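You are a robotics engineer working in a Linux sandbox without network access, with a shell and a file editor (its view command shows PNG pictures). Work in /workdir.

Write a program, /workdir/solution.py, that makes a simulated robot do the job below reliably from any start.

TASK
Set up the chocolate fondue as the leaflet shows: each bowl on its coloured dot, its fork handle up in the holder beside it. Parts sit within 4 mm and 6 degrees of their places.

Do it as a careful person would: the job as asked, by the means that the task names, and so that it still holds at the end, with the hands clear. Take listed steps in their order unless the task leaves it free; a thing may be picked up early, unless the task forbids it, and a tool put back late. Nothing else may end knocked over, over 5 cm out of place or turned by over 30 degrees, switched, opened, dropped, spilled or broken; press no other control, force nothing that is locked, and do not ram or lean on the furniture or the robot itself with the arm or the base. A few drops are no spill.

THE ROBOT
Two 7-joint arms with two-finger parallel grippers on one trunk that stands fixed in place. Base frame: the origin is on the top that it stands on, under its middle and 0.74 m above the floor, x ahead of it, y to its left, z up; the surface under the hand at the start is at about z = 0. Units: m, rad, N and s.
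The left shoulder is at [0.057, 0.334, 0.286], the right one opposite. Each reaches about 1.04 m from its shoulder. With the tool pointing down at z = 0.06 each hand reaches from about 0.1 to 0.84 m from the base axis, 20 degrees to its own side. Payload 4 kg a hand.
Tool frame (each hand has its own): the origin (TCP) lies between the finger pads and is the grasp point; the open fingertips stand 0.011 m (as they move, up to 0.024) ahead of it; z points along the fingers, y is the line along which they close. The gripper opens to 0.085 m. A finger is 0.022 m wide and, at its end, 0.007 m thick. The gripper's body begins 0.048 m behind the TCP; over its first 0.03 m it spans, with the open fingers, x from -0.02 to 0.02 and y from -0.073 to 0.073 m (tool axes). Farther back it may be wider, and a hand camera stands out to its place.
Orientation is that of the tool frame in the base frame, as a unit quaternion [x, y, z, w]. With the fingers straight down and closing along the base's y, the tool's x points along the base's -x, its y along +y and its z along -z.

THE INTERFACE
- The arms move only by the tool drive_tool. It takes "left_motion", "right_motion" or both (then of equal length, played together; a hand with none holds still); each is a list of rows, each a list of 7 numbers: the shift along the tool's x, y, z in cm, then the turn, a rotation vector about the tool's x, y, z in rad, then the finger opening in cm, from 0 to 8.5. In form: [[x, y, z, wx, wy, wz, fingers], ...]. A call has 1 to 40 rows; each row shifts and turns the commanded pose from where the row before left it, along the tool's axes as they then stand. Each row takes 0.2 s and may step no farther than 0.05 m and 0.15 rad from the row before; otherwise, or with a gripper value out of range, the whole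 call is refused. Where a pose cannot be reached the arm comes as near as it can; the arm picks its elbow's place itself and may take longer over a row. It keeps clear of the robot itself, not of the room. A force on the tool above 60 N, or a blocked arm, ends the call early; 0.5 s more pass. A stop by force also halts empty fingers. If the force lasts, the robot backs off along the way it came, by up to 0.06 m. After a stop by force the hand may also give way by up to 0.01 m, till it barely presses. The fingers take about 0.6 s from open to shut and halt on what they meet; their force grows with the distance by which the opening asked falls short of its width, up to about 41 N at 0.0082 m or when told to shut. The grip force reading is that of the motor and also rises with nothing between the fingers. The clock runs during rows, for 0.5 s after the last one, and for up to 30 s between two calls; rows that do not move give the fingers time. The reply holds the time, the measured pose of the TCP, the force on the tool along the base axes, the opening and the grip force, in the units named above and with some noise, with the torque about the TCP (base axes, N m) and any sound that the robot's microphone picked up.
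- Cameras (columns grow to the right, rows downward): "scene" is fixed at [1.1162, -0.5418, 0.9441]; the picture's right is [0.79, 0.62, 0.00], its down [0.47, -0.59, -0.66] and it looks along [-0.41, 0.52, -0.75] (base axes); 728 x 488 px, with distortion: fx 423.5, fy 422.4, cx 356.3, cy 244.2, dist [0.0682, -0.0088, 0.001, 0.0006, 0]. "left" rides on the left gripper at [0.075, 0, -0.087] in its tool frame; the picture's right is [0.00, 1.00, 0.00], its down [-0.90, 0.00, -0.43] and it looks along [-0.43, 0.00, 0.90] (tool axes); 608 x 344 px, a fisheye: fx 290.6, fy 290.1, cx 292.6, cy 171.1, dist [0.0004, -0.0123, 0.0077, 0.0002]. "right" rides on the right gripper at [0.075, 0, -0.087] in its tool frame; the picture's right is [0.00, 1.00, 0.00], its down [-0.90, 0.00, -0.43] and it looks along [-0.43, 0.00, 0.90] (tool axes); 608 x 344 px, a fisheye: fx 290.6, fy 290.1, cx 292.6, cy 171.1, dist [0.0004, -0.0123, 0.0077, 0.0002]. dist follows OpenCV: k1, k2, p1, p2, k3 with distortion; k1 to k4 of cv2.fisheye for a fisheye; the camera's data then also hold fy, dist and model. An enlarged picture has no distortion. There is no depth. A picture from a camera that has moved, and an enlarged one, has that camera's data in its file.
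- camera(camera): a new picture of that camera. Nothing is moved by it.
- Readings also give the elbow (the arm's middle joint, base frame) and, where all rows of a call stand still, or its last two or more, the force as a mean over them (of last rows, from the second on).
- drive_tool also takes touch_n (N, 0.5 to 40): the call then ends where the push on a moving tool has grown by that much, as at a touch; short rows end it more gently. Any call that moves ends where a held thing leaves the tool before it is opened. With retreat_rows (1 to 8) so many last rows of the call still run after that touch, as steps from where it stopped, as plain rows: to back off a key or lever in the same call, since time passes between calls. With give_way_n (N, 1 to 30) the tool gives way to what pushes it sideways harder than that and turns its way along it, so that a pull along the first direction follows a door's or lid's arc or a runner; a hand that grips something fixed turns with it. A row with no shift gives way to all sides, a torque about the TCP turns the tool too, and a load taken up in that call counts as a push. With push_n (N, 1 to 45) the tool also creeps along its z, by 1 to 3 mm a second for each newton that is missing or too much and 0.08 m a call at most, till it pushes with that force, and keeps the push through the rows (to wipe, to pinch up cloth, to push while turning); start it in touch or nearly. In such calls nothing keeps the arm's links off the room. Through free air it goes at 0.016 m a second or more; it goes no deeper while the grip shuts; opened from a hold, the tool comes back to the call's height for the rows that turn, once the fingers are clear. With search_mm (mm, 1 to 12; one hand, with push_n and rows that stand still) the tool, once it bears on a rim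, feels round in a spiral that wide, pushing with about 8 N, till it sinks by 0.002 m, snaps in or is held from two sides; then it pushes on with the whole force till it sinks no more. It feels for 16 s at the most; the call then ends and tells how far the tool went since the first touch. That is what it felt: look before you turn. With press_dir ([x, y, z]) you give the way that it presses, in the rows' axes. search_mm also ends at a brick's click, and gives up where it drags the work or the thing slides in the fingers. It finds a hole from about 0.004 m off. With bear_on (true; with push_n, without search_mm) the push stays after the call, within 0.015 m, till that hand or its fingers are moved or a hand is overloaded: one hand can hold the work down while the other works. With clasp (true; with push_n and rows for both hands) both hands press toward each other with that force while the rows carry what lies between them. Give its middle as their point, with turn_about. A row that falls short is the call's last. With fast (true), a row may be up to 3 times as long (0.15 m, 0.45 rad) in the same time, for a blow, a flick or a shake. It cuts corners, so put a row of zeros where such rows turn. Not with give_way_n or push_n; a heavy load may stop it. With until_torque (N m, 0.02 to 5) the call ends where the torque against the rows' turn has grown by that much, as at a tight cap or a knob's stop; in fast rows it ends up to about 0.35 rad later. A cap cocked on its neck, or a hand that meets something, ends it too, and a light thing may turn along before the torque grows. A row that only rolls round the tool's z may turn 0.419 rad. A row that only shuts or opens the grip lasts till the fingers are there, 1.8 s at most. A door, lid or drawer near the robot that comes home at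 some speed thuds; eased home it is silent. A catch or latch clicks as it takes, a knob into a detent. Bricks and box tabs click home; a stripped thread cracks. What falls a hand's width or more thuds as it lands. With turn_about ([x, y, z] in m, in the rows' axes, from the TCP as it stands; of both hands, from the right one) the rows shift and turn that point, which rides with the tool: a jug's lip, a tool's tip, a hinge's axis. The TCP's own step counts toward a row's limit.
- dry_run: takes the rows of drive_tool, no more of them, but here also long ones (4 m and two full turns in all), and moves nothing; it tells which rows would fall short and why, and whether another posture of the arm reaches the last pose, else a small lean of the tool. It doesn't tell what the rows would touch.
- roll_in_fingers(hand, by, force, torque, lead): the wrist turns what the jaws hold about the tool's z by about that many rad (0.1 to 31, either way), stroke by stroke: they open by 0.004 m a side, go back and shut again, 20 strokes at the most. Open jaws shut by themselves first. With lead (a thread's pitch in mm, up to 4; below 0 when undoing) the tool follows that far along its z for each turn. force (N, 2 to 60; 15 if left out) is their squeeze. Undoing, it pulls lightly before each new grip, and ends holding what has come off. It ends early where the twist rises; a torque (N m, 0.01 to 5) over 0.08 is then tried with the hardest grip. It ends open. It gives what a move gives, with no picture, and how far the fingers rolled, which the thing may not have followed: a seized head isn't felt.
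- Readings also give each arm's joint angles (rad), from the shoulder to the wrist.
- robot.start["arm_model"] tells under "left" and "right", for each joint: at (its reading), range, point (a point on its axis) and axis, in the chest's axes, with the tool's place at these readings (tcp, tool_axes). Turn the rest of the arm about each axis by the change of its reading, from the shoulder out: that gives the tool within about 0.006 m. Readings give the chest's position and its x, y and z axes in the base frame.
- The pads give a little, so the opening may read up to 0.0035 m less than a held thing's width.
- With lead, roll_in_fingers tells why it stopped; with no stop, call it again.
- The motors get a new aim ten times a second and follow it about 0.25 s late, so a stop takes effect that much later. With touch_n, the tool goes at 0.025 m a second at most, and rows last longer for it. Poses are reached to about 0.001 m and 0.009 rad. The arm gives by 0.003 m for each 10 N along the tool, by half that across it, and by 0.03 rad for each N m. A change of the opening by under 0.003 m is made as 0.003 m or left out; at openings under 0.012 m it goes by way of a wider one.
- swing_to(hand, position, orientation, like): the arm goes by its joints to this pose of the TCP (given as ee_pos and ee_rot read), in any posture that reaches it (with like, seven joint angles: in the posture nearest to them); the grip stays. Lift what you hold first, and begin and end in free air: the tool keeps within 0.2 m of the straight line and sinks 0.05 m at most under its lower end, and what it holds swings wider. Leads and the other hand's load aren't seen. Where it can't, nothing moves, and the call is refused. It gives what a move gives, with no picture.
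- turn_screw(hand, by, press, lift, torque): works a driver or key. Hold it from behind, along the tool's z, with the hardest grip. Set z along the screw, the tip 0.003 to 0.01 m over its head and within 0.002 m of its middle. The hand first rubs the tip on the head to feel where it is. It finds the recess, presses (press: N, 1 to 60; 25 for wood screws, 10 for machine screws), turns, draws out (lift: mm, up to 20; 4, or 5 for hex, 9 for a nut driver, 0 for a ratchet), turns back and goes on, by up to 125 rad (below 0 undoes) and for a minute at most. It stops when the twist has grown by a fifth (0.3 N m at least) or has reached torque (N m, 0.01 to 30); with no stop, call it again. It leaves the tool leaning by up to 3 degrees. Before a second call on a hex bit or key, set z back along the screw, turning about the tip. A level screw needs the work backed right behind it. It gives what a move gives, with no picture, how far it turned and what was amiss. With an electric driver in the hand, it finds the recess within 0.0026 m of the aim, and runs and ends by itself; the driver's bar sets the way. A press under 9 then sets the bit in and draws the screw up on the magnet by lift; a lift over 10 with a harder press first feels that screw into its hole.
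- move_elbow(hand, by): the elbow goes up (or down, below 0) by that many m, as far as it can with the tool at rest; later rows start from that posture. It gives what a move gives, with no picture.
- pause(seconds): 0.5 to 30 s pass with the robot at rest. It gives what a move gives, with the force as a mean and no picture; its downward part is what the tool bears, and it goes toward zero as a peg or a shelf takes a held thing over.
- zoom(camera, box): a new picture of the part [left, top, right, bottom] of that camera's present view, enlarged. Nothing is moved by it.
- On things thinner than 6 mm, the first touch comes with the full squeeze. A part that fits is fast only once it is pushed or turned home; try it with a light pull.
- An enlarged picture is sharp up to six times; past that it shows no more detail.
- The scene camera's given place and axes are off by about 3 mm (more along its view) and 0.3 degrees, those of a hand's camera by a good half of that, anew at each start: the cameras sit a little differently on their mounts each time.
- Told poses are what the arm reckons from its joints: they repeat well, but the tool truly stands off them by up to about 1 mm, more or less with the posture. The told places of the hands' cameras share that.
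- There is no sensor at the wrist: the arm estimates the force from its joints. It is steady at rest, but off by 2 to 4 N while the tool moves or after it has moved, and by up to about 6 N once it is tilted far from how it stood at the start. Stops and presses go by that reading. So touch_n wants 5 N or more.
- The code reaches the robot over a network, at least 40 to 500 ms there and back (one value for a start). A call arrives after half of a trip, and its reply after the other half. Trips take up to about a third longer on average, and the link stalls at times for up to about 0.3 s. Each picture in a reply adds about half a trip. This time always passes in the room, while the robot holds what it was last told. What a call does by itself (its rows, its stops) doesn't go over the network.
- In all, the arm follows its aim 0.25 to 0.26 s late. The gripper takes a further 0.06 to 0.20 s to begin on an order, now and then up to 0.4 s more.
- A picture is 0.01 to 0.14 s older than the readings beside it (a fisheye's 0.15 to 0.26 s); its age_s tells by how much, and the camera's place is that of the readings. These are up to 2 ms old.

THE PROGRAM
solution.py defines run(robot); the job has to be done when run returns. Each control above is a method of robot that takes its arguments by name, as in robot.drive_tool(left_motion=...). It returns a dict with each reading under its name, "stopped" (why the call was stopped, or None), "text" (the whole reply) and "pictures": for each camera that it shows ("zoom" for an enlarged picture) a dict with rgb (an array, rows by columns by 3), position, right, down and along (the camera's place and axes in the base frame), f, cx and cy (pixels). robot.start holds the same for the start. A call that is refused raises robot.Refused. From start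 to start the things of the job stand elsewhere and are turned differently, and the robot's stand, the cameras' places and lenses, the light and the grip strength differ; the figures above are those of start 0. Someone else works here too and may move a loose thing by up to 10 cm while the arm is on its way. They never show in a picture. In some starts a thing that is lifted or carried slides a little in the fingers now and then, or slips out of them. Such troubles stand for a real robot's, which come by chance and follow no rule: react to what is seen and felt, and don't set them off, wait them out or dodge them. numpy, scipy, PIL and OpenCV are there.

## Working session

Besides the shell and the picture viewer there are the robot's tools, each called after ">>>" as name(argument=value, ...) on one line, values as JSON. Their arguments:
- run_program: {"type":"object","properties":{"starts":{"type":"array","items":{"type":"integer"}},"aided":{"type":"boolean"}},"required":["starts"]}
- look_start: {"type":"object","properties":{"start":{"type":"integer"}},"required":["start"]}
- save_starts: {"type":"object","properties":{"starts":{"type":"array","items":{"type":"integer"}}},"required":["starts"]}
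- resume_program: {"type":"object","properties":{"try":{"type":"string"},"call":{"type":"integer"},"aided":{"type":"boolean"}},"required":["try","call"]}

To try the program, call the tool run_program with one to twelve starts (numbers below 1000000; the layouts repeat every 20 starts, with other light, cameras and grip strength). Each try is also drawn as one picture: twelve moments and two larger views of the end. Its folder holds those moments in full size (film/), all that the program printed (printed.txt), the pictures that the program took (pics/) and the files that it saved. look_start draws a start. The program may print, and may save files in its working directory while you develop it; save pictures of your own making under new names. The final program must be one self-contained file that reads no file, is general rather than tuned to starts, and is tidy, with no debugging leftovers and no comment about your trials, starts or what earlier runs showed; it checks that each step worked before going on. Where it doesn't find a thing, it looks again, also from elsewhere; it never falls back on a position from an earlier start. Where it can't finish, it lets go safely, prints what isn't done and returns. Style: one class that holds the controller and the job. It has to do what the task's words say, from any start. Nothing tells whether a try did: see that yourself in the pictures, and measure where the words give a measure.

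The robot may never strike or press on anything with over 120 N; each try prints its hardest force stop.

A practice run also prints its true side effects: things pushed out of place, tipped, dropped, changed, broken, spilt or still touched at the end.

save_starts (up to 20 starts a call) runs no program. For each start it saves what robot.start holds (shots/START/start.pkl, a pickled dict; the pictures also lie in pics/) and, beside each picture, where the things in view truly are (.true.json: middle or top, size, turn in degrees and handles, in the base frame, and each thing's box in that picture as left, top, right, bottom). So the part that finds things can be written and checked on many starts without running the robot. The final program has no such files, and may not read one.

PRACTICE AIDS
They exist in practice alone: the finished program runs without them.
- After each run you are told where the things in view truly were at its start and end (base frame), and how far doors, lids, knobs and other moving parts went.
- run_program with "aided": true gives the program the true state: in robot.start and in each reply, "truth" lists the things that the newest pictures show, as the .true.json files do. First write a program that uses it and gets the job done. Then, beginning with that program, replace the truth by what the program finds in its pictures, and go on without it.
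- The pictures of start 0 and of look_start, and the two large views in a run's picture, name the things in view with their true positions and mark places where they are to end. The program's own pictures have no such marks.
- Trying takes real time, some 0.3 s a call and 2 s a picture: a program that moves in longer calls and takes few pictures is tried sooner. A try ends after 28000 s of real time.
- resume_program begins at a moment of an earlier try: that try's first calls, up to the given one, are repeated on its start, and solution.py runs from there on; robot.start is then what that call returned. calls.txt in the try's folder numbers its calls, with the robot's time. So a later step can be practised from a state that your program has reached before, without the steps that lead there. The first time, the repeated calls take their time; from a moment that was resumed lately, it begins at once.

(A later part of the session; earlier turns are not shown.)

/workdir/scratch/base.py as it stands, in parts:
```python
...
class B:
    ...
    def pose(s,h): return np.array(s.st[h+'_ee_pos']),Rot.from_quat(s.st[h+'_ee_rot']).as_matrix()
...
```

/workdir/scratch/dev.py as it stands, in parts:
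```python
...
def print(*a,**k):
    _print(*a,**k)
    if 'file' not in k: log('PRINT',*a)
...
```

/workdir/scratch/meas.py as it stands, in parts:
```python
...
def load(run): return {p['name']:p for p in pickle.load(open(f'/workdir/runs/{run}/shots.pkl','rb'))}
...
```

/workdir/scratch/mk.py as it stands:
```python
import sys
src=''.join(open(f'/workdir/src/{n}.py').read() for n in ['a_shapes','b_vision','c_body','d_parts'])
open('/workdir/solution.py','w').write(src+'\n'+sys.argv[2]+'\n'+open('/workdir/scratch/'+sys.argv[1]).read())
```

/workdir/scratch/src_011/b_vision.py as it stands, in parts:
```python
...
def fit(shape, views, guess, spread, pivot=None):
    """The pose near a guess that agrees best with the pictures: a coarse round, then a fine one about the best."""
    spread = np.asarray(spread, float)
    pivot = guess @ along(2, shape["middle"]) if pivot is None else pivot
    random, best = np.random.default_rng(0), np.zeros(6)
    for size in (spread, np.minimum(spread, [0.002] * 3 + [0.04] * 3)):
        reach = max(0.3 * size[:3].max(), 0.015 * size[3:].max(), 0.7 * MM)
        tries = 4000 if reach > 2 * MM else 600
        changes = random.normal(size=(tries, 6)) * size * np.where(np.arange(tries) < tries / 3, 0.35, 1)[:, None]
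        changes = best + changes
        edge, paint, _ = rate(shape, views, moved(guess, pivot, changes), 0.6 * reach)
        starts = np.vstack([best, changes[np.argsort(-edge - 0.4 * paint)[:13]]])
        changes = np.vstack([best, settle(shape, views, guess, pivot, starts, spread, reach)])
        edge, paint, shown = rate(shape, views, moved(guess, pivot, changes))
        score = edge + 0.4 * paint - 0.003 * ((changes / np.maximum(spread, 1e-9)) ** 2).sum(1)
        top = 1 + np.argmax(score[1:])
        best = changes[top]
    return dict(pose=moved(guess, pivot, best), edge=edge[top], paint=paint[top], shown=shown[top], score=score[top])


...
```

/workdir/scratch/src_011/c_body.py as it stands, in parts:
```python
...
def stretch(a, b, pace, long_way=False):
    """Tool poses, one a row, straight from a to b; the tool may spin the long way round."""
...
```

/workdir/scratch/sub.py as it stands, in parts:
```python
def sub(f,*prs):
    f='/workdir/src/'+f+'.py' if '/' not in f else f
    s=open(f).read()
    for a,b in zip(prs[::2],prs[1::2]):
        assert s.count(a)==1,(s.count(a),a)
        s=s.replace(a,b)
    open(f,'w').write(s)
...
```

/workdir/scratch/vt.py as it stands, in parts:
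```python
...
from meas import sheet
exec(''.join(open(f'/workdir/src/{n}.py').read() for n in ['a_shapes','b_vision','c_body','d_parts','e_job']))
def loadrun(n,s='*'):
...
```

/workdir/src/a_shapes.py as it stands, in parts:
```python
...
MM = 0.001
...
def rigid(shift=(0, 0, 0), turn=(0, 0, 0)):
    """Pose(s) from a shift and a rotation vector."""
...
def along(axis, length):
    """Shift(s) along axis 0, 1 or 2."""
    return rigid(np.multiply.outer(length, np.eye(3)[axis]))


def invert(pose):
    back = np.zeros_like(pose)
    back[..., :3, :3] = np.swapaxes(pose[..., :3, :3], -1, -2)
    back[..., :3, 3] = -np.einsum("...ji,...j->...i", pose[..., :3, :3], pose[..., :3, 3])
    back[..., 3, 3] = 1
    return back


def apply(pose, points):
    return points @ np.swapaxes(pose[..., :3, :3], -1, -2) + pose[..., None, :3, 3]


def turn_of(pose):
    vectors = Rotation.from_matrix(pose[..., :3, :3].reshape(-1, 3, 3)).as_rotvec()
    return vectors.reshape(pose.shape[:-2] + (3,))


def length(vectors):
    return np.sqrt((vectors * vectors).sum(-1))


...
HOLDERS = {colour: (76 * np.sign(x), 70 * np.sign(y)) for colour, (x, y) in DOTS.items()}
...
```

```bash
cd /workdir && cat scratch/sub.py; cat > scratch/t1.py <<'E'
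from vt import *
for s in (11,2):
    D=pickle.load(open(f'/workdir/runs/019_start{s}/dev.pkl','rb'))
    B=[t for v in D['views'] for t in (v['truth'] or []) if 'board' in t['name']][0]
    if s==11: print(B)
    b=D['meas'][40]['pose']['board']; 
    last={}
    for v in D['views']:
        for t in v['truth'] or []:
            if 'fondue fork' in t['name'] and t['tilt']<30 and t['foot_top_z'][0]<0.022:
                c=t['name'].split()[0]; h=apply(b,np.array([[*HOLDERS[c],0]])*MM)[0]
                d=tuple(np.round((np.array(t['centre'])-h)[:2]*1000))
                if last.get(c)!=d: print(s,v['call'],c,d,t['tilt'],t['yaw'],t['foot_top_z']); last[c]=d
E
cd scratch && python3 t1.py; grep -n "plan .* fork\|PUT" ../runs/019_start11/log.txt ../runs/019_start2/log.txt | grep -v None | grep "plan" | cut -c1-150
```

```text
def sub(f,*prs):
    f='/workdir/src/'+f+'.py' if '/' not in f else f
    s=open(f).read()
    for a,b in zip(prs[::2],prs[1::2]):
        assert s.count(a)==1,(s.count(a),a)
        s=s.replace(a,b)
    open(f,'w').write(s)
def between(f,a,b,new):
    f='/workdir/src/'+f+'.py'; s=open(f).read(); i=s.index(a); j=s.index(b,i+1) if b else len(s); open(f,'w').write(s[:i]+new+s[j:])
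{'name': 'fondue board', 'centre': [0.566, -0.006, 0.032], 'size': [0.3, 0.19, 0.063], 'yaw': 89.0, 'tilt': 0, 'foot_top_z': [0.0, 0.063]}
11 278 red (np.float64(9.0), np.float64(2.0)) 7 103.0 [0.017, 0.189]
11 321 green (np.float64(-0.0), np.float64(-8.0)) 8 0.0 [0.017, 0.188]
11 345 green (np.float64(-0.0), np.float64(11.0)) 8 0.0 [0.017, 0.188]
11 368 green (np.float64(-0.0), np.float64(-8.0)) 8 -1.0 [0.017, 0.188]
11 389 green (np.float64(-0.0), np.float64(1.0)) 1 0.0 [0.018, 0.189]
11 411 green (np.float64(1.0), np.float64(10.0)) 8 0.0 [0.017, 0.188]
11 454 green (np.float64(-0.0), np.float64(11.0)) 8 0.0 [0.017, 0.188]
11 454 blue (np.float64(-1.0), np.float64(-5.0)) 5 -13.0 [0.018, 0.189]
11 479 blue (np.float64(-1.0), np.float64(-3.0)) 3 -11.0 [0.018, 0.189]
11 503 blue (np.float64(-0.0), np.float64(2.0)) 0 -9.0 [0.018, 0.189]
11 533 yellow (np.float64(3.0), np.float64(-1.0)) 2 -17.0 [0.018, 0.189]
11 651 green (np.float64(-0.0), np.float64(-2.0)) 1 1.0 [0.018, 0.189]
2 272 red (np.float64(-4.0), np.float64(-6.0)) 7 -31.0 [0.017, 0.189]
2 341 green (np.float64(-0.0), np.float64(-4.0)) 1 -18.0 [0.018, 0.189]
2 372 blue (np.float64(2.0), np.float64(8.0)) 7 -17.0 [0.017, 0.189]
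2 396 blue (np.float64(-1.0), np.float64(-3.0)) 1 -17.0 [0.018, 0.189]
2 425 green (np.float64(-1.0), np.float64(-4.0)) 2 -18.0 [0.018, 0.189]
2 425 yellow (np.float64(-7.0), np.float64(-7.0)) 8 -47.0 [0.017, 0.188]
2 448 yellow (np.float64(-3.0), np.float64(-3.0)) 1 -47.0 [0.018, 0.189]
../runs/019_start11/log.txt:431: 506.7 #250  plan left red fork 0.3s ('lean', 90.0, 'x', [1.0, -0.07, -0.02])
../runs/019_start11/log.txt:532: 612.5 #293  plan left green fork 0.3s ('lean', 90.0, 'x', [1.0, -0.08, -0.01])
../runs/019_start11/log.txt:584: 697.1 #328  plan right green fork 0.3s ('lean', 0.0, 'x', [0.02, 0.99, 0.14])
../runs/019_start11/log.txt:621: 745.5 #351  plan right green fork 0.3s ('lean', 0.0, 'x', [-0.02, -0.99, 0.14])
../runs/019_start11/log.txt:655: 782.9 #372  plan right green fork 0.3s ('lean', 0.0, 'x', [-0.02, -0.99, -0.14])
../runs/019_start11/log.txt:689: 822.7 #393  plan right green fork 0.3s ('lean', 0.0, 'x', [0.24, -0.97, 0.01])
../runs/019_start11/log.txt:727: 871.9 #418  plan left blue fork 0.4s ('lean', 90.0, 'x', [1.0, -0.07, 0.01])
../runs/019_start11/log.txt:788: 970.1 #461  plan left blue fork 0.3s ('lean', 0.0, 'x', [-0.27, -0.96, -0.08])
../runs/019_start11/log.txt:823:1020.8 #485  plan left blue fork 0.3s ('lean', 0.0, 'x', [0.27, 0.96, 0.04])
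../runs/019_start11/log.txt:851:1056.9 #506  plan left yellow fork 0.3s ('lean', 83.1, 'x', [0.99, -0.07, -0.11])
../runs/019_start11/log.txt:1257:1280.9 #605  plan right green fork 0.3s ('lean', 0.0, 'x', [0.01, 0.99, -0.14])
../runs/019_start11/log.txt:1297:1291.3 #611  plan right green fork 0.3s ('lean', 0.0, 'x', [0.01, 0.99, -0.14])
../runs/019_start11/log.txt:1335:1343.8 #634  plan right green fork 0.3s ('lean', 0.0, 'x', [-0.02, -0.99, 0.14])
../runs/019_start2/log.txt:434: 467.0 #245  plan left red fork 0.3s ('lean', 83.1, 'x', [0.99, 0.05, -0.13])
../runs/019_start2/log.txt:483: 552.3 #277  plan right red fork 0.3s ('lean', 0.0, 'x', [-0.53, -0.84, -0.12])
../runs/019_start2/log.txt:647: 630.5 #313  plan left green fork 0.3s ('lean', 83.1, 'x', [0.99, 0.04, -0.13])
../runs/019_start2/log.txt:690: 694.1 #345  plan left blue fork 0.4s ('lean', 90.0, 'x', [1.0, 0.06, -0.01])
../runs/019_start2/log.txt:741: 769.3 #378  plan left blue fork 0.3s ('lean', 0.0, 'x', [-0.29, -0.95, 0.12])
../runs/019_start2/log.txt:769: 801.8 #398  plan left yellow fork 0.4s ('lean', 90.0, 'x', [1.0, 0.06, -0.01])
../runs/019_start2/log.txt:818: 884.1 #431  plan left yellow fork 0.4s ('lean', 0.0, 'x', [-0.73, -0.67, -0.14])
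```

View /workdir/start0/pics/000_scene.png

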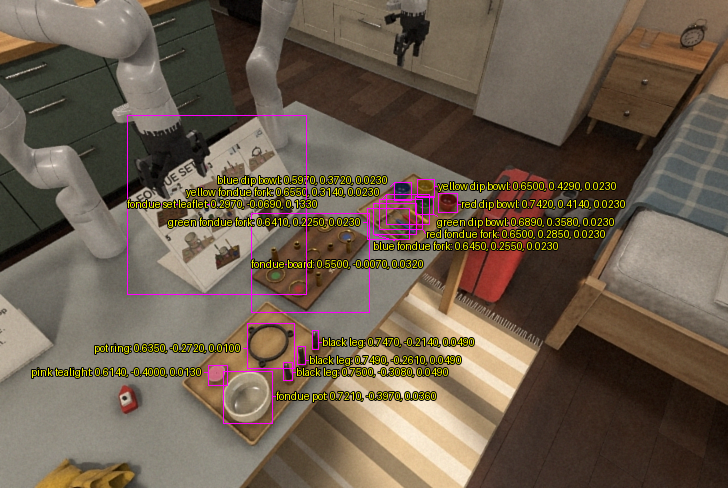

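```bash
cd /workdir && python3 - <<'E'
import sys; sys.path.insert(0,'scratch')
from sub import *
sub('b_vision','''    spread = np.asarray(spread, float)
    pivot = guess @ along(2, shape["middle"]) if pivot is None else pivot
''','''    spread, guess = np.asarray(spread, float), squared(guess)
    pivot = guess @ along(2, shape["middle"]) if pivot is None else squared(pivot)
''')
sub('a_shapes','''def length(vectors):''','''def squared(pose):
    """A pose rid of the rounding errors that would otherwise grow with each refit."""
    return rigid(pose[..., :3, 3], turn_of(pose))


def length(vectors):''')
E
python3 -c "import mujoco" 2>&1 | tail -1
cat > scratch/t1.py <<'E'
from vt import *
for s in (11,2):
    D=pickle.load(open(f'/workdir/runs/019_start{s}/dev.pkl','rb'))
    seq={}
    for v in D['views']:
        for t in v['truth'] or []:
            if 'fondue fork' in t['name'] and t['tilt']<30 and t['foot_top_z'][0]<0.022:
                seq.setdefault(t['name'].split()[0],[]).append((v['call'],int(t['centre'][0]*1000+.5),round(t['centre'][1]*1000),t['tilt']))
    for c,q in seq.items():
        print(s,c,[q[i] for i in range(len(q)) if i in(0,len(q)-1) or q[i][1:]!=q[i-1][1:] or q[i][1:]!=q[i+1][1:]])
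E
cd scratch && python3 t1.py; ls ../runs/019_start2; tail -5 ../runs/019_start2/calls.txt | cut -c1-200
```

```text
11 red [(278, 650, -76, 7), (653, 650, -76, 7)]
11 green [(321, 489, -84, 8), (330, 489, -84, 8), (345, 489, -65, 8), (353, 489, -65, 8), (368, 489, -84, 8), (374, 489, -84, 8), (389, 489, -75, 1), (395, 489, -75, 1), (411, 490, -66, 8), (441, 490, -66, 8), (454, 489, -65, 8), (636, 489, -65, 8), (651, 489, -78, 1), (653, 489, -78, 1)]
11 blue [(454, 642, 57, 5), (464, 642, 57, 5), (479, 642, 59, 3), (487, 642, 59, 3), (503, 643, 64, 0), (653, 643, 64, 0)]
11 yellow [(533, 494, 63, 2), (653, 494, 63, 2)]
2 red [(272, 574, -43, 7), (455, 574, -43, 7)]
2 green [(341, 426, -35, 1), (359, 426, -35, 1), (372, 426, -35, 2), (412, 426, -35, 2), (425, 425, -35, 2), (455, 425, -35, 2)]
2 blue [(372, 585, 111, 7), (381, 585, 111, 7), (396, 582, 100, 1), (455, 582, 100, 1)]
2 yellow [(425, 425, 102, 8), (434, 425, 102, 8), (448, 429, 106, 1), (455, 429, 106, 1)]
calls.txt
dev.pkl
film
film.png
log.txt
pics
printed.txt
solution.py
452 923.4 s drive_tool
453 923.5 s camera
454 927.8 s drive_tool
455 927.9 s camera
456 935.8 s drive_tool
```

```bash
cd /workdir && cat > scratch/forkstat.py <<'E'
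def run(robot):
    st=robot.start; S={}; out=open('stat.txt','w')
    def note(r):
        S['T']=rigid(r['left_ee_pos'],Rotation.from_quat(r['left_ee_rot']).as_rotvec()); S['r']=r; S['F']=A@r['left_contact_force'] if 'A' in S else 0
    note(st); T=S['T']; ahead=T[:3,2]*[1,1,0]; ahead/=length(ahead); side=np.cross([0,0,1],ahead); A=np.array([ahead,side,[0,0,1]]); S['A']=1
    def drive(path,op,**k):
        steps=invert(np.concatenate([S['T'][None],path[:-1]]))@path
        rows=np.c_[100*steps[:,:3,3],turn_of(steps),np.full(len(path),op)]
        r=robot.drive_tool(left_motion=rows.tolist(),**k); note(r)
        print(' d',op,np.round(A@(S['T']-T)[:3,3]*1000,1),np.round(np.degrees(A@turn_of(S['T']@invert(T))),1),np.round(S['F'],1),r['left_grip_width'],(r['stopped'] or '')[:18],file=out,flush=True)
    def look():
        for t in robot.camera(camera='scene').get('truth',[]):
            if 'red fondue fork' in t['name']: return A@(np.array(t['centre'])-[.556,-.080,0])*1000,t['tilt'],t['yaw']
    foot=T[:3,3]+0.0185*T[:3,2]; foot[2]=0.026
    def at(f,s,up,tilt=0): return rigid(foot+A.T@[f*MM,s*MM,(up-8)*MM],np.radians(tilt)*side)@rigid(-foot)@T
    def go(f,s,up,tilt=0,op=0,pace=.003,**k): drive(stretch(S['T'],at(f,s,up,tilt),pace),op,**k)
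    def still(op,n=1,**k): drive(np.tile(S['T'],(n,1,1)),op,**k)
    def press(n):
        f0=S['F'][2]
        for _ in range(4):
            if S['F'][2]>=f0+n: break
            drive(along(2,[-0.002])@S['T'],0)
        return S['F'][2]-f0
    def regrip(c,tilt,op):
        far=c[:2]*(1.9 if tilt>3 else 1.3)-[0.7,0]
        go(far[0],far[1],0,op=op); still(0); go(far[0],far[1],2); go(0,0,4)
    exec(SCRIPT)
E
python3 scratch/mk.py forkstat.py "SCRIPT='''
for pre,d,s,n in [(0,3.4,0,8),(0,5,0,8),(-8,5,0,8),(-8,5,0,0),(-8,3,0,8),(-8,3,0,0),(-8,7,0,8),(-8,7,0,0),(9,3.4,0,8),(-8,5,1.5,8),(-8,5,-1.5,8),(-8,5,1.5,0),(-8,5,-1.5,0)]:
    print('--',pre,d,s,n,file=out)
    go(pre,s,4); go(d,s,4); ff=S['F'].copy(); go(d,s,-8,touch_n=8); p=press(n); c0=look(); still(3.0); c=look()
    print((pre,d,s,n),'F',np.round(ff,1),'p%.0f'%p,'held',np.round(c0[0][:2]),c0[1:],'free',np.round(c[0][:2]),c[1:])
    regrip(c[0],c[1],3.0)
'''"
```

```text
(no output)
```

>>> resume_program(try="011_start1", call=267, aided=true)

```text
start 1: the program ran to its end; ended at 708 s after 159 calls; force stops 0; side effects: fd fork red is still touched; picture: runs/020_start1/film.png
truly, at the start (base frame, m): fondue board middle [0.48, -0.01, 0.032], turned 90.0 degrees; black leg middle [0.655, -0.308, 0.049], turned 92.0 degrees; black leg middle [0.654, -0.261, 0.049], turned 92.0 degrees; black leg middle [0.653, -0.214, 0.049], turned 92.0 degrees; pink tealight middle [0.536, -0.4, 0.013], turned 50.0 degrees; pot ring middle [0.533, -0.261, 0.01], turned -168.0 degrees; fondue pot middle [0.625, -0.397, 0.036], turned 92.0 degrees; red dip bowl middle [0.635, 0.431, 0.023], turned 88.0 degrees; red fondue fork middle [0.559, 0.292, 0.023], turned 88.0 degrees; green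 dip bowl middle [0.589, 0.369, 0.023], turned 88.0 degrees; green fondue fork middle [0.556, 0.232, 0.023], turned 88.0 degrees; yellow dip bowl middle [0.542, 0.435, 0.023], turned 88.0 degrees; yellow fondue fork middle [0.56, 0.322, 0.023], turned 88.0 degrees; blue dip bowl middle [0.497, 0.373, 0.023], turned 88.0 degrees; blue fondue fork middle [0.558, 0.262, 0.023], turned 88.0 degrees; fondue set leaflet middle [0.204, -0.058, 0.133], turned 90.0 degrees
truly, at the end (base frame, m): fondue board middle [0.482, -0.011, 0.032], turned 91.0 degrees; black leg middle [0.426, -0.012, 0.062], turned 122.0 degrees; black leg middle [0.509, 0.038, 0.062], turned 92.0 degrees; black leg middle [0.51, -0.059, 0.062], turned 93.0 degrees; pink tealight middle [0.482, -0.011, 0.026], turned 50.0 degrees; pot ring middle [0.485, -0.018, 0.098], turned -150.0 degrees; fondue pot middle [0.482, -0.01, 0.105], turned 93.0 degrees; red dip bowl middle [0.523, -0.122, 0.036], turned 148.0 degrees; red fondue fork middle [0.556, -0.08, 0.108], turned 103.0 degrees; green dip bowl middle [0.443, -0.123, 0.036], turned 88.0 degrees; green fondue fork middle [0.556, 0.233, 0.023], turned 88.0 degrees; yellow dip bowl middle [0.441, 0.101, 0.036], turned 58.0 degrees; yellow fondue fork middle [0.559, 0.322, 0.023], turned 88.0 degrees; blue dip bowl middle [0.521, 0.102, 0.036], turned 74.0 degrees; blue fondue fork middle [0.557, 0.263, 0.023], turned 88.0 degrees; pot tray middle [0.578, -0.323, 0.013], turned 92.0 degrees
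(0, 3.4, 0, 8) F [-2.4  2.9  0.9] p9 held [ 2. -0.] (1, 101.0) free [ 8. -4.] (7, 102.0)
(0, 5, 0, 8) F [-0.1  2.1  1.1] p9 held [ 4. -1.] (2, 106.0) free [ 4. -1.] (2, 106.0)
(-8, 5, 0, 8) F [-2.3  2.1  0.5] p8 held [ 4. -0.] (2, 105.0) free [ 8. -4.] (7, 104.0)
(-8, 5, 0, 0) F [-2.   2.1  0.4] p0 held [ 3. -1.] (1, 104.0) free [-0.  4.] (4, 103.0)
(-8, 3, 0, 8) F [ 2.1  2.5 -0.6] p4 held [-6. -1.] (6, 106.0) free [-6. -1.] (6, 106.0)
(-8, 3, 0, 0) F [-0.6  2.6  0.8] p0 held [ 3. -1.] (1, 106.0) free [2. 4.] (4, 106.0)
(-8, 7, 0, 8) F [-1.5  3.2 -0.1] p11 held [ 4. -1.] (2, 104.0) free [ 9. -4.] (7, 105.0)
(-8, 7, 0, 0) F [-1.4  2.3 -1.4] p0 held [ 4. -1.] (2, 109.0) free [ 5. -2.] (2, 109.0)
(9, 3.4, 0, 8) F [-1.5  2.7  0.6] p10 held [ 3. -1.] (2, 106.0) free [ 9. -3.] (7, 108.0)
(-8, 5, 1.5, 8) F [-4.  -1.4 -1.2] p10 held [ 4. -0.] (1, 117.0) free [10. -0.] (7, 118.0)
(-8, 5, -1.5, 8) F [-4.6  1.9  4. ] p8 held [ 3. -2.] (0, 102.0) free [ 4. -3.] (1, 102.0)
(-8, 5, 1.5, 0) F [-3.5  0.5 -1. ] p0 held [3. 1.] (1, 110.0) free [3. 1.] (1, 110.0)
(-8, 5, -1.5, 0) F [-2.8  2.4 -0.1] p0 held [ 3. -2.] (0, 103.0) free [ 3. -2.] (0, 103.0)
```

```bash
cd /workdir && python3 scratch/mk.py forkstat.py "SCRIPT='''
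for pre,d,s,n in [(0,3.4,0,8),(0,5,0,8),(-8,5,0,8),(-8,5,0,0),(-8,4,0,8),(-8,4,0,0),(-8,7,0,8),(-8,7,0,0),(9,3.4,0,8),(-8,5,1.5,8),(-8,5,-1.5,8),(-8,5,1.5,0),(-8,5,-1.5,0),(0,4,0,8),(0,4,0,0),(0,4,-1,0)]:
    print('--',pre,d,s,n,file=out)
    go(pre,s,4); go(d,s,4); ff=S['F'].copy(); go(d,s,-8,touch_n=8); p=press(n); c0=look(); still(1.5); w=S['r']['left_grip_width']; c1=look(); still(3.0); c=look()
    print((pre,d,s,n),'p%.0f'%p,'held',np.round(c0[0][:2]),c0[1:],w,np.round(c1[0][:2]),c1[1],'free',np.round(c[0][:2]),c[1:])
    regrip(c[0],c[1],3.0)
'''"; sed -n 1,32p runs/020_start1/stat.txt
```

```text
-- 0 3.4 0 8
 d 0 [-0.1  0.  -3.6] [0.1 0.1 0.1] [-1.1  4.1  2.5] 0.0116 
 d 0 [ 3.1 -0.2 -3.7] [-0.3  0.1  0. ] [-2.4  2.9  0.9] 0.0116 
 d 0 [ 3.3 -0.2 -7.2] [-0.4 -0.6  0.1] [0.1 2.7 0.2] 0.0116 stopped in row 6 (
 d 0 [ 3.2 -0.6 -7.2] [ 0.  -0.4 -0.5] [-0.4  2.2  2.8] 0.0116 
 d 0 [ 3.3 -0.6 -7.1] [ 0.1 -0.5 -0.4] [-0.3  3.1  5.7] 0.0116 
 d 0 [ 2.9 -0.4 -7.2] [-0.1 -0.6 -0.4] [-0.7  2.9  9.2] 0.0116 
 d 3.0 [ 3.4 -0.5 -7.4] [ 0.  -0.7 -0.4] [ 0.6  2.  -0.2] 0.0296 
 d 3.0 [ 15.8  -6.  -14.1] [-0.1  0.3  0.2] [-1.   3.   1.2] 0.0296 
 d 0 [ 15.1  -4.9 -14. ] [0.7 0.3 0.2] [-0.7  5.3  1. ] 0.012 
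 d 0 [15.1 -5.6 -8.9] [0.5 0.  0.3] [-1.7  5.2 -2.7] 0.012 
 d 0 [ 1.9 -1.4 -2. ] [-0.4 -0.2 -0.1] [3.  4.7 0. ] 0.012 
-- 0 5 0 8
 d 0 [ 0.2 -0.7 -2.2] [-0.6 -0.3 -0.3] [3.4 4.7 1.6] 0.012 
 d 0 [ 2.9 -0.5 -5.5] [-0.3  0.5 -0.2] [-0.1  2.1  1.1] 0.0116 
 d 0 [  4.2  -0.7 -13. ] [0.  0.4 0.1] [-3.3  3.   6. ] 0.0116 
 d 0 [  4.4  -0.7 -13.1] [-0.1  0.1  0.1] [-3.4  3.3  8.7] 0.0116 
 d 0 [  4.8  -0.5 -12.9] [-0.1  0.1  0.1] [-3.8  3.4 10.4] 0.0116 
 d 0 [  5.7  -1.2 -13.4] [-0.1 -0.4  0.2] [-2.7  3.5 13.7] 0.0116 
 d 0 [  6.   -1.1 -13.5] [-0.1 -0.6  0.3] [-2.4  3.2 15.3] 0.0116 
 d 3.0 [  6.2  -1.  -13.6] [-0.  -0.4  0.3] [-0.9  2.1  0.8] 0.0304 
 d 3.0 [  3.7  -0.5 -18.1] [-0.   0.4  0.3] [-0.8  2.4 -0.5] 0.0304 
 d 0 [  3.2  -0.5 -18.4] [-0.   0.5  0. ] [0.1 3.  1.6] 0.0116 
 d 0 [ 4.3 -2.2 -5.8] [ 0.5  0.3 -0.1] [-0.4  3.1  0.5] 0.0116 
 d 0 [ 0.7  0.5 -3.6] [-0.3 -0.1 -0.1] [1.3 2.3 0.1] 0.0116 
-- -8 5 0 8
 d 0 [-8.1  0.3 -4. ] [-0.1 -0.4  0. ] [3.4 4.4 1.6] 0.0116 
 d 0 [ 4.7 -0.7 -4.5] [-0.   0.6  0. ] [-2.3  2.1  0.5] 0.0116 
 d 0 [  5.1  -0.  -15.5] [0. 0. 0.] [0.2 1.5 2.4] 0.0116 
 d 0 [  4.9  -0.1 -17.9] [ 0.1 -0.1  0.1] [-0.1  1.9  2.5] 0.0116 
 d 0 [  4.9  -0.3 -18.6] [ 0.  -0.2  0.1] [-0.2  0.7  4.8] 0.0116 
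 d 0 [  4.8  -0.7 -18.6] [ 0.  -0.2  0.1] [-0.3  1.1  7.4] 0.0116 
```

>>> resume_program(try="011_start1", call=267, aided=true)

```text
start 1: the program ran to its end; ended at 765 s after 221 calls; force stops 0; side effects: fd fork red is still touched; picture: runs/021_start1/film.png
truly, at the start (base frame, m): fondue board middle [0.48, -0.01, 0.032], turned 90.0 degrees; black leg middle [0.655, -0.308, 0.049], turned 92.0 degrees; black leg middle [0.654, -0.261, 0.049], turned 92.0 degrees; black leg middle [0.653, -0.214, 0.049], turned 92.0 degrees; pink tealight middle [0.536, -0.4, 0.013], turned 50.0 degrees; pot ring middle [0.533, -0.261, 0.01], turned -168.0 degrees; fondue pot middle [0.625, -0.397, 0.036], turned 92.0 degrees; red dip bowl middle [0.635, 0.431, 0.023], turned 88.0 degrees; red fondue fork middle [0.559, 0.292, 0.023], turned 88.0 degrees; green dip bowl middle [0.589, 0.369, 0.023], turned 88.0 degrees; green fondue fork middle [0.556, 0.232, 0.023], turned 88.0 degrees; yellow dip bowl middle [0.542, 0.435, 0.023], turned 88.0 degrees; yellow fondue fork middle [0.56, 0.322, 0.023], turned 88.0 degrees; blue dip bowl middle [0.497, 0.373, 0.023], turned 88.0 degrees; blue fondue fork middle [0.558, 0.262, 0.023], turned 88.0 degrees; fondue set leaflet middle [0.204, -0.058, 0.133], turned 90.0 degrees
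truly, at the end (base frame, m): fondue board middle [0.481, -0.011, 0.032], turned 90.0 degrees; black leg middle [0.425, -0.012, 0.062], turned 122.0 degrees; black leg middle [0.509, 0.037, 0.062], turned 92.0 degrees; black leg middle [0.509, -0.059, 0.062], turned 92.0 degrees; pink tealight middle [0.481, -0.011, 0.026], turned 50.0 degrees; pot ring middle [0.484, -0.018, 0.098], turned -150.0 degrees; fondue pot middle [0.481, -0.01, 0.105], turned 93.0 degrees; red dip bowl middle [0.521, -0.122, 0.036], turned 147.0 degrees; red fondue fork middle [0.556, -0.081, 0.108], turned 108.0 degrees; green dip bowl middle [0.441, -0.123, 0.036], turned 88.0 degrees; green fondue fork middle [0.556, 0.233, 0.023], turned 88.0 degrees; yellow dip bowl middle [0.441, 0.101, 0.036], turned 58.0 degrees; yellow fondue fork middle [0.559, 0.322, 0.023], turned 88.0 degrees; blue dip bowl middle [0.521, 0.102, 0.036], turned 73.0 degrees; blue fondue fork middle [0.557, 0.263, 0.023], turned 88.0 degrees; pot tray middle [0.578, -0.323, 0.013], turned 92.0 degrees
(0, 3.4, 0, 8) p9 held [ 3. -1.] (1, 102.0) 0.0148 [ 4. -1.] 3 free [ 4. -1.] (3, 101.0)
(0, 5, 0, 8) p10 held [ 5. -1.] (3, 102.0) 0.0148 [ 5. -1.] 4 free [ 5. -1.] (4, 102.0)
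(-8, 5, 0, 8) p9 held [ 3. -1.] (2, 101.0) 0.0144 [ 3. -1.] 2 free [ 3. -1.] (2, 101.0)
(-8, 5, 0, 0) p0 held [ 4. -0.] (2, 102.0) 0.0144 [ 4. -1.] 3 free [ 4. -1.] (3, 102.0)
(-8, 4, 0, 8) p9 held [ 4. -1.] (2, 104.0) 0.0148 [ 8. -4.] 8 free [ 8. -4.] (8, 102.0)
(-8, 4, 0, 0) p0 held [ 3. -1.] (0, 103.0) 0.0144 [ 2. -1.] 0 free [ 2. -1.] (0, 103.0)
(-8, 7, 0, 8) p11 held [ 5. -2.] (3, 99.0) 0.0152 [ 6. -2.] 4 free [ 6. -2.] (4, 98.0)
(-8, 7, 0, 0) p0 held [ 4. -0.] (3, 101.0) 0.0144 [ 8. -1.] 5 free [ 8. -1.] (5, 103.0)
(9, 3.4, 0, 8) p9 held [ 2. -0.] (2, 102.0) 0.0144 [ 8. -4.] 8 free [ 8. -4.] (8, 99.0)
(-8, 5, 1.5, 8) p9 held [4. 0.] (1, 107.0) 0.0144 [ 4. -1.] 2 free [ 9. -3.] (7, 108.0)
(-8, 5, -1.5, 8) p8 held [ 4. -1.] (2, 109.0) 0.0156 [ 4. -1.] 2 free [ 4. -1.] (2, 109.0)
(-8, 5, 1.5, 0) p0 held [5. 1.] (3, 109.0) 0.0148 [ 9. -3.] 7 free [ 9. -3.] (7, 109.0)
(-8, 5, -1.5, 0) p0 held [ 3. -2.] (1, 102.0) 0.0144 [ 3. -2.] 1 free [ 3. -2.] (1, 102.0)
(0, 4, 0, 8) p8 held [ 3. -1.] (1, 102.0) 0.0148 [ 5. -2.] 3 free [ 9. -5.] (7, 103.0)
(0, 4, 0, 0) p0 held [ 3. -1.] (0, 107.0) 0.0144 [-5. -1.] 5 free [-7.  0.] (7, 108.0)
(0, 4, -1, 0) p0 held [ 2. -1.] (0, 108.0) 0.0152 [ 2. -1.] 0 free [ 2. -1.] (0, 108.0)
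```

```bash
cd /workdir && python3 scratch/mk.py forkstat.py "SCRIPT='''
def go2(d,e,up,**k): go(0.3+d*.966+e*.259,-1.2-d*.259+e*.966,up,**k)
import itertools
for rep,d,wig,e in itertools.product((0,1),(4,5.5),(0,1),(-1.7,0,1.7)):
    print('--',d,wig,e,file=out)
    go2(0,e,4); go2(d,e,4)
    if wig: go2(d,e+2.5,4); go2(d,e-2.5,4); go2(d,e,4)
    go2(d,e,-8,touch_n=8); c0=look(); still(1.5); still(3.0); c=look()
    print((d,wig,e),'held',np.round(c0[0][:2]),c0[1:],'free',np.round(c[0][:2]),c[1:])
    far=c[0][:2]*(1.9 if c[1]>3 else 1.3)-[0.7,0]
    go(far[0],far[1],0,op=3.0); still(0); go(far[0],far[1],2); go2(-4 if c[1]>3 and c[0][0]>0 else 4 if c[1]>3 else -3,0,4)
'''"
```

```text
(no output)
```

>>> resume_program(try="011_start1", call=267, aided=true)

```text
start 1: the program crashed; ended at 517 s after 0 calls; force stops 0; side effects: fd fork red is still touched; picture: runs/022_start1/film.png
truly, at the start (base frame, m): fondue board middle [0.48, -0.01, 0.032], turned 90.0 degrees; black leg middle [0.655, -0.308, 0.049], turned 92.0 degrees; black leg middle [0.654, -0.261, 0.049], turned 92.0 degrees; black leg middle [0.653, -0.214, 0.049], turned 92.0 degrees; pink tealight middle [0.536, -0.4, 0.013], turned 50.0 degrees; pot ring middle [0.533, -0.261, 0.01], turned -168.0 degrees; fondue pot middle [0.625, -0.397, 0.036], turned 92.0 degrees; red dip bowl middle [0.635, 0.431, 0.023], turned 88.0 degrees; red fondue fork middle [0.559, 0.292, 0.023], turned 88.0 degrees; green dip bowl middle [0.589, 0.369, 0.023], turned 88.0 degrees; green fondue fork middle [0.556, 0.232, 0.023], turned 88.0 degrees; yellow dip bowl middle [0.542, 0.435, 0.023], turned 88.0 degrees; yellow fondue fork middle [0.56, 0.322, 0.023], turned 88.0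 degrees; blue dip bowl middle [0.497, 0.373, 0.023], turned 88.0 degrees; blue fondue fork middle [0.558, 0.262, 0.023], turned 88.0 degrees; fondue set leaflet middle [0.204, -0.058, 0.133], turned 90.0 degrees
truly, at the end (base frame, m): fondue board middle [0.48, -0.01, 0.032], turned 90.0 degrees; black leg middle [0.508, 0.038, 0.062], turned 92.0 degrees; black leg middle [0.508, -0.058, 0.062], turned 92.0 degrees; pink tealight middle [0.481, -0.01, 0.026], turned 50.0 degrees; pot ring middle [0.484, -0.017, 0.098], turned -150.0 degrees; fondue pot middle [0.479, -0.008, 0.105], turned 90.0 degrees; red dip bowl middle [0.521, -0.121, 0.036], turned 147.0 degrees; red fondue fork middle [0.557, -0.08, 0.111], turned 104.0 degrees; green dip bowl middle [0.44, -0.122, 0.036], turned 88.0 degrees; green fondue fork middle [0.556, 0.233, 0.023], turned 88.0 degrees; yellow dip bowl middle [0.44, 0.102, 0.036], turned 58.0 degrees; yellow fondue fork middle [0.559, 0.322, 0.023], turned 88.0 degrees; blue dip bowl middle [0.52, 0.103, 0.036], turned 73.0 degrees; blue fondue fork middle [0.557, 0.263, 0.023], turned 88.0 degrees; pot tray middle [0.578, -0.323, 0.013], turned 92.0 degrees; fondue set leaflet middle [0.204, -0.058, 0.133], turned 90.0 degrees
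Traceback (most recent call last):
  File "solution.py", line 823, in run
    exec(SCRIPT)
    ~~~~^^^^^^^^
  File "<string>", line 6, in <module>
  File "<string>", line 2, in go2
NameError: name 'go' is not defined
```

```bash
cd /workdir && sed -i 's/    exec(SCRIPT)/    exec(SCRIPT,{**globals(),**locals()})/' scratch/forkstat.py solution.py
```

```text
(no output)
```

>>> resume_program(try="011_start1", call=267, aided=true)

```text
start 1: the program ran to its end; ended at 886 s after 300 calls; force stops 0; side effects: fd fork red is still touched; picture: runs/023_start1/film.png
truly, at the start (base frame, m): fondue board middle [0.48, -0.01, 0.032], turned 90.0 degrees; black leg middle [0.655, -0.308, 0.049], turned 92.0 degrees; black leg middle [0.654, -0.261, 0.049], turned 92.0 degrees; black leg middle [0.653, -0.214, 0.049], turned 92.0 degrees; pink tealight middle [0.536, -0.4, 0.013], turned 50.0 degrees; pot ring middle [0.533, -0.261, 0.01], turned -168.0 degrees; fondue pot middle [0.625, -0.397, 0.036], turned 92.0 degrees; red dip bowl middle [0.635, 0.431, 0.023], turned 88.0 degrees; red fondue fork middle [0.559, 0.292, 0.023], turned 88.0 degrees; green dip bowl middle [0.589, 0.369, 0.023], turned 88.0 degrees; green fondue fork middle [0.556, 0.232, 0.023], turned 88.0 degrees; yellow dip bowl middle [0.542, 0.435, 0.023], turned 88.0 degrees; yellow fondue fork middle [0.56, 0.322, 0.023], turned 88.0 degrees; blue dip bowl middle [0.497, 0.373, 0.023], turned 88.0 degrees; blue fondue fork middle [0.558, 0.262, 0.023], turned 88.0 degrees; fondue set leaflet middle [0.204, -0.058, 0.133], turned 90.0 degrees
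truly, at the end (base frame, m): fondue board middle [0.482, -0.012, 0.032], turned 91.0 degrees; black leg middle [0.427, -0.013, 0.062], turned 122.0 degrees; black leg middle [0.51, 0.036, 0.062], turned 92.0 degrees; black leg middle [0.511, -0.06, 0.062], turned 93.0 degrees; pink tealight middle [0.483, -0.012, 0.026], turned 50.0 degrees; pot ring middle [0.486, -0.019, 0.098], turned -150.0 degrees; fondue pot middle [0.482, -0.011, 0.105], turned 91.0 degrees; red dip bowl middle [0.524, -0.123, 0.036], turned 148.0 degrees; red fondue fork middle [0.556, -0.083, 0.108], turned 112.0 degrees; green dip bowl middle [0.445, -0.124, 0.036], turned 89.0 degrees; green fondue fork middle [0.556, 0.233, 0.023], turned 88.0 degrees; yellow dip bowl middle [0.442, 0.099, 0.036], turned 58.0 degrees; yellow fondue fork middle [0.559, 0.322, 0.023], turned 88.0 degrees; blue dip bowl middle [0.521, 0.1, 0.036], turned 73.0 degrees; blue fondue fork middle [0.557, 0.263, 0.023], turned 88.0 degrees; pot tray middle [0.578, -0.323, 0.013], turned 92.0 degrees
(4, 0, -1.7) held [ 3. -3.] (2, 101.0) free [ 8. -4.] (8, 101.0)
(4, 0, 0) held [ 3. -2.] (2, 107.0) free [ 4. -1.] (2, 107.0)
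(4, 0, 1.7) held [ 4. -1.] (3, 104.0) free [ 8. -4.] (7, 104.0)
(4, 1, -1.7) held [ 3. -2.] (3, 109.0) free [ 8. -2.] (7, 108.0)
(4, 1, 0) held [ 3. -2.] (3, 107.0) free [ 8. -4.] (7, 106.0)
(4, 1, 1.7) held [ 4. -1.] (2, 108.0) free [ 9. -4.] (7, 108.0)
(5.5, 0, -1.7) held [ 5. -3.] (2, 106.0) free [ 9. -5.] (7, 105.0)
(5.5, 0, 0) held [ 6. -2.] (3, 105.0) free [10. -5.] (7, 103.0)
(5.5, 0, 1.7) held [ 5. -2.] (2, 108.0) free [10. -3.] (7, 110.0)
(5.5, 1, -1.7) held [ 3. -3.] (1, 107.0) free [ 2. -4.] (2, 107.0)
(5.5, 1, 0) held [ 4. -2.] (1, 103.0) free [10. -5.] (8, 101.0)
(5.5, 1, 1.7) held [ 3. -1.] (2, 110.0) free [10. -3.] (7, 108.0)
(4, 0, -1.7) held [ 4. -3.] (1, 108.0) free [-5.  2.] (7, 106.0)
(4, 0, 0) held [ 2. -2.] (1, 110.0) free [-5. -2.] (7, 108.0)
(4, 0, 1.7) held [ 3. -1.] (0, 105.0) free [-5. -1.] (6, 103.0)
(4, 1, -1.7) held [ 2. -4.] (1, 103.0) free [ 3. -4.] (2, 104.0)
(4, 1, 0) held [ 4. -2.] (0, 103.0) free [-6.  2.] (7, 103.0)
(4, 1, 1.7) held [ 1. -2.] (1, 110.0) free [ 9. -4.] (7, 108.0)
(5.5, 0, -1.7) held [ 3. -4.] (1, 104.0) free [10. -7.] (8, 102.0)
(5.5, 0, 0) held [ 4. -3.] (1, 105.0) free [-5. -2.] (6, 104.0)
(5.5, 0, 1.7) held [ 3. -2.] (1, 106.0) free [ 9. -6.] (7, 107.0)
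(5.5, 1, -1.7) held [ 3. -4.] (1, 104.0) free [ 9. -6.] (7, 103.0)
(5.5, 1, 0) held [ 3. -3.] (2, 106.0) free [ 9. -6.] (7, 106.0)
(5.5, 1, 1.7) held [ 3. -2.] (2, 109.0) free [10. -5.] (7, 107.0)
```

```bash
cd /workdir && sed -n 1,62p runs/023_start1/stat.txt | cut -c1-110; grep -A9 -e "-- -8 5 -1.5 0" runs/021_start1/stat.txt
```

```text
-- 4 0 -1.7
 d 0 [-0.2 -2.2 -4.3] [ 0.2  0.  -0.3] [-0.8  5.9  2. ] 0.0116 
 d 0 [ 2.6 -3.4 -3.9] [0.  0.3 0.3] [-2.   5.3  0.9] 0.012 
 d 0 [ 4.  -4.5 -7.2] [ 0.5 -0.5  0.2] [-0.7  6.1  0.4] 0.012 stopped in row 6 (
 d 1.5 [ 3.1 -4.8 -7.2] [-0.3 -0.4 -0.1] [-1.3  2.2 -0.1] 0.0148 
 d 3.0 [ 3.2 -4.7 -7.2] [-0.3 -0.4 -0.1] [-1.1  2.1 -0.3] 0.0296 
 d 3.0 [14.1 -8.6 -8.1] [-0.5  0.1 -0.1] [0.1 2.8 1.4] 0.0296 
 d 0 [14.1 -7.1 -8. ] [ 0.7 -0.  -0. ] [-1.8  5.2  3.4] 0.0124 
 d 0 [14.9 -7.9 -8. ] [0.3 0.3 0.3] [-0.9  5.8  1.5] 0.0128 
 d 0 [-3.7 -1.4 -3.3] [-0.3 -0.5 -0.2] [ 0.2  3.7 -0.4] 0.012 
-- 4 0 0
 d 0 [ 0.1 -1.7 -2.9] [-0.4  0.3 -0.1] [-1.3  4.3 -0.1] 0.012 
 d 0 [ 4.2 -2.1 -4.5] [-0.   0.5 -0.2] [-1.4  3.6  0.8] 0.012 
 d 0 [ 4.6 -1.9 -7.4] [ 0.2 -0.5  0.2] [1.5 3.5 2.5] 0.0116 stopped in row 5 (
 d 1.5 [ 3.4 -2.6 -7.2] [-0.6 -0.3  0.2] [0.7 1.8 0.2] 0.0148 
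 d 3.0 [ 3.5 -2.6 -7.2] [-0.5 -0.3  0.3] [0.8 1.8 0.3] 0.0296 
 d 3.0 [ 5.  -1.9 -8.1] [-0.1 -0.1 -0.2] [-0.8  2.6  1.3] 0.0296 
 d 0 [ 5.  -1.7 -8.2] [ 0.2 -0.1 -0.2] [-0.7  3.   1.5] 0.0116 
 d 0 [ 5.1 -1.3 -5.9] [ 0.2 -0.1 -0.1] [-0.9  4.2  0.3] 0.0116 
 d 0 [-2.6 -0.3 -4.5] [ 0.2 -0.1  0.3] [ 1.   3.7 -0.2] 0.0116 
-- 4 0 1.7
 d 0 [-0.4  0.3 -3.3] [-0.4  0.3 -0.2] [-0.2  2.7  0.5] 0.0116 
 d 0 [ 4.1 -0.5 -4.1] [ 0.   0.2 -0.2] [-3.5  2.3  1.2] 0.0116 
 d 0 [ 5.9 -0.1 -8.3] [-0.1 -0.3 -0.2] [-0.6  2.4  1.9] 0.0116 stopped in row 6 (
 d 1.5 [ 5.4 -0.4 -8.6] [-0.1 -0.3  0.4] [0.4 2.3 1.5] 0.0148 
 d 3.0 [ 5.4 -0.4 -8.6] [-0.1 -0.3  0.4] [0.3 2.3 1.4] 0.0296 
 d 3.0 [13.6 -8.3 -7.8] [-0.1 -0.3 -0.2] [1.3 3.4 0.1] 0.0296 
 d 0 [13.5 -7.  -7.4] [ 0.7 -0.4 -0. ] [0.7 5.2 2.4] 0.0124 
 d 0 [13.7 -7.3 -7.3] [ 0.4  0.3 -0.2] [-0.5  5.8  1.1] 0.0124 
 d 0 [-2.  -2.  -3.5] [-0.6  0.1 -0. ] [ 2.5  3.6 -1.1] 0.012 
-- 4 1 -1.7
 d 0 [-0.9 -3.  -4.4] [-0.4 -0.1  0. ] [-0.6  4.  -0.8] 0.012 
 d 0 [ 3.9 -3.6 -3.8] [0.1 0.1 0.3] [-2.2  3.7  0.1] 0.012 
 d 0 [ 4.4 -1.9 -3.4] [-0.2 -0.   0.1] [-2.7  2.6  0.6] 0.012 
 d 0 [ 3.5 -4.5 -4.7] [ 0.6 -0.2 -0.2] [0.4 6.3 0.9] 0.012 
 d 0 [ 4.3 -4.  -4.5] [0.3 0.2 0.1] [0.7 7.9 0.6] 0.012 
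 d 0 [ 4.1 -3.8 -6.9] [ 0.1 -0.2  0.4] [0.8 6.2 1.5] 0.012 stopped in row 5 (
 d 1.5 [ 3.  -5.8 -7.2] [-1.  -0.2  0. ] [-0.9  2.9  1.2] 0.0148 
 d 3.0 [ 3.  -5.8 -7.1] [-1.  -0.2 -0. ] [-0.9  2.7  1.2] 0.0296 
 d 3.0 [13.9 -4.1 -7.8] [-0.1  0.4  0. ] [-0.1  2.3  2.4] 0.0296 
 d 0 [13.7 -3.5 -7.6] [0.4 0.4 0.1] [-0.9  4.2  2.6] 0.012 
 d 0 [14.  -4.1 -7.7] [ 0.4  0.2 -0.4] [-1.3  5.7 -0.6] 0.012 
 d 0 [-2.4 -1.  -2.9] [-0.5 -0.4  0.1] [-0.4  2.9  1.2] 0.0116 
-- 4 1 0
 d 0 [-0.2 -1.4 -3.4] [-0.2  0.1  0.1] [-0.1  2.3  2.1] 0.0116 
 d 0 [ 3.9 -1.8 -4.4] [0.1 0.2 0. ] [-1.6  3.8  1.8] 0.0116 
 d 0 [ 5.3 -0.5 -4.2] [-0.2 -0.1 -0.1] [-1.9  3.3  0.1] 0.0116 
 d 0 [ 4.2 -3.5 -4.4] [ 0.4 -0.3  0.1] [-1.5  5.6  0.5] 0.0116 
 d 0 [ 4.2 -3.1 -3.5] [ 0.3 -0.2  0.2] [-1.   4.5  0. ] 0.0116 
 d 0 [ 4.3 -2.2 -7.2] [-0.2 -0.2 -0.2] [ 1.2  3.2 -0.1] 0.0116 stopped in row 6 (
 d 1.5 [ 3.7 -3.7 -7.2] [-0.5  0.2 -0.1] [ 0.2  1.6 -0.7] 0.0148 
 d 3.0 [ 3.8 -3.7 -7.2] [-0.5  0.2 -0.1] [ 0.4  1.5 -0.7] 0.0296 
 d 3.0 [15.1 -6.  -8.1] [-0.1 -0.1 -0.1] [-2.   3.6  1.7] 0.0296 
 d 0 [14.7 -4.9 -8. ] [ 0.4 -0.2 -0. ] [-3.   5.1  3.7] 0.012 
 d 0 [15.2 -6.  -8.1] [ 0.6  0.3 -0. ] [-1.9  7.6  0.7] 0.012 
 d 0 [-3.3 -1.9 -2.5] [-0.6 -0.3  0.2] [0.6 4.6 0. ] 0.012 
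-- 4 1 1.7
 d 0 [ 0.4  0.3 -3.7] [-0.7 -0.1 -0.3] [-0.9  3.   1.9] 0.012 
 d 0 [ 4.6 -0.6 -4.3] [-0.2  0.3  0. ] [-1.9  1.5 -0.3] 0.0116 
 d 0 [ 4.8  1.2 -4.1] [-0.1  0.3  0. ] [-0.4  0.8 -0.2] 0.0116 
 d 0 [ 5.1 -2.2 -4.4] [ 0.5 -0.3  0. ] [ 0.8  3.1 -1. ] 0.0116 
 d 0 [ 4.3 -1.2 -3.2] [-0.2 -0.1  0. ] [1.  2.5 0.7] 0.0116 
-- -8 5 -1.5 0
 d 0 [-7.4 -1.3 -4. ] [-0.1  0.   0.1] [1.1 3.3 0.9] 0.012 
 d 0 [ 4.5 -1.9 -3.9] [-0.2  0.6  0. ] [-2.6  4.3  0.8] 0.0116 
 d 0 [ 5.1 -1.9 -7.8] [-0.1 -0.4 -0.3] [-0.1  3.6  1.1] 0.0116 stopped in row 6 (
 d 1.5 [ 5.1 -1.9 -7.9] [-0.1 -0.4 -0.4] [-0.6  3.1  0.4] 0.0144 
 d 3.0 [ 5.1 -1.9 -7.8] [-0.1 -0.4 -0.4] [-0.6  3.   0.6] 0.0304 
 d 3.0 [ 3.7 -2.9 -8. ] [-0.3  0.   0. ] [ 1.   4.2 -0.3] 0.0304 
 d 0 [ 3.9 -2.6 -8.1] [-0.1 -0.1  0.1] [ 1.3  4.2 -0.4] 0.012 
 d 0 [ 3.8 -2.3 -6.4] [-0.  -0.1  0.2] [ 1.3  2.5 -1.6] 0.012 
 d 0 [-0.3 -0.1 -3.3] [-0.1 -0.4  0.2] [ 1.4  2.  -0.7] 0.0116 
```

```bash
cd /workdir && python3 scratch/mk.py forkstat.py "SCRIPT='''
import itertools
def line(d,e): return d*.966+e*.259,-d*.259+e*.966
for g,d,e in itertools.product((0.7,0),(4,6),(0,-1.5,1.5)):
    print('--',g,d,e,file=out)
    go(1.5,0,1,-5); still(1.5); still(3.0); c0=look()
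    b=10.4 if g else 11.5
    f,s=line(-24,e); go(f-b,s,-4,op=3.0,pace=.01); still(g)
    f,s=line(d,e); go(f-b,s,-4,op=g); c1=look(); go(f-b-12,s,-4,op=g); c=look(); still(3.0)
    print((g,d,e),'leaning',np.round(c0[0][:2]),c0[1:],'pushed',np.round(c1[0][:2]),c1[1],'free',np.round(c[0][:2]),c[1:])
    far=(c[0][:2]+[0,1])*(1.9 if c[1]>3 else 1.3)-[0.7,0]
    go(far[0],far[1],0,op=3.0); still(0); go(far[0],far[1],2); go(-4 if c[1]>3 and c[0][0]>0 else 4 if c[1]>3 else 0,0,4)
'''"
```

```text
(no output)
```

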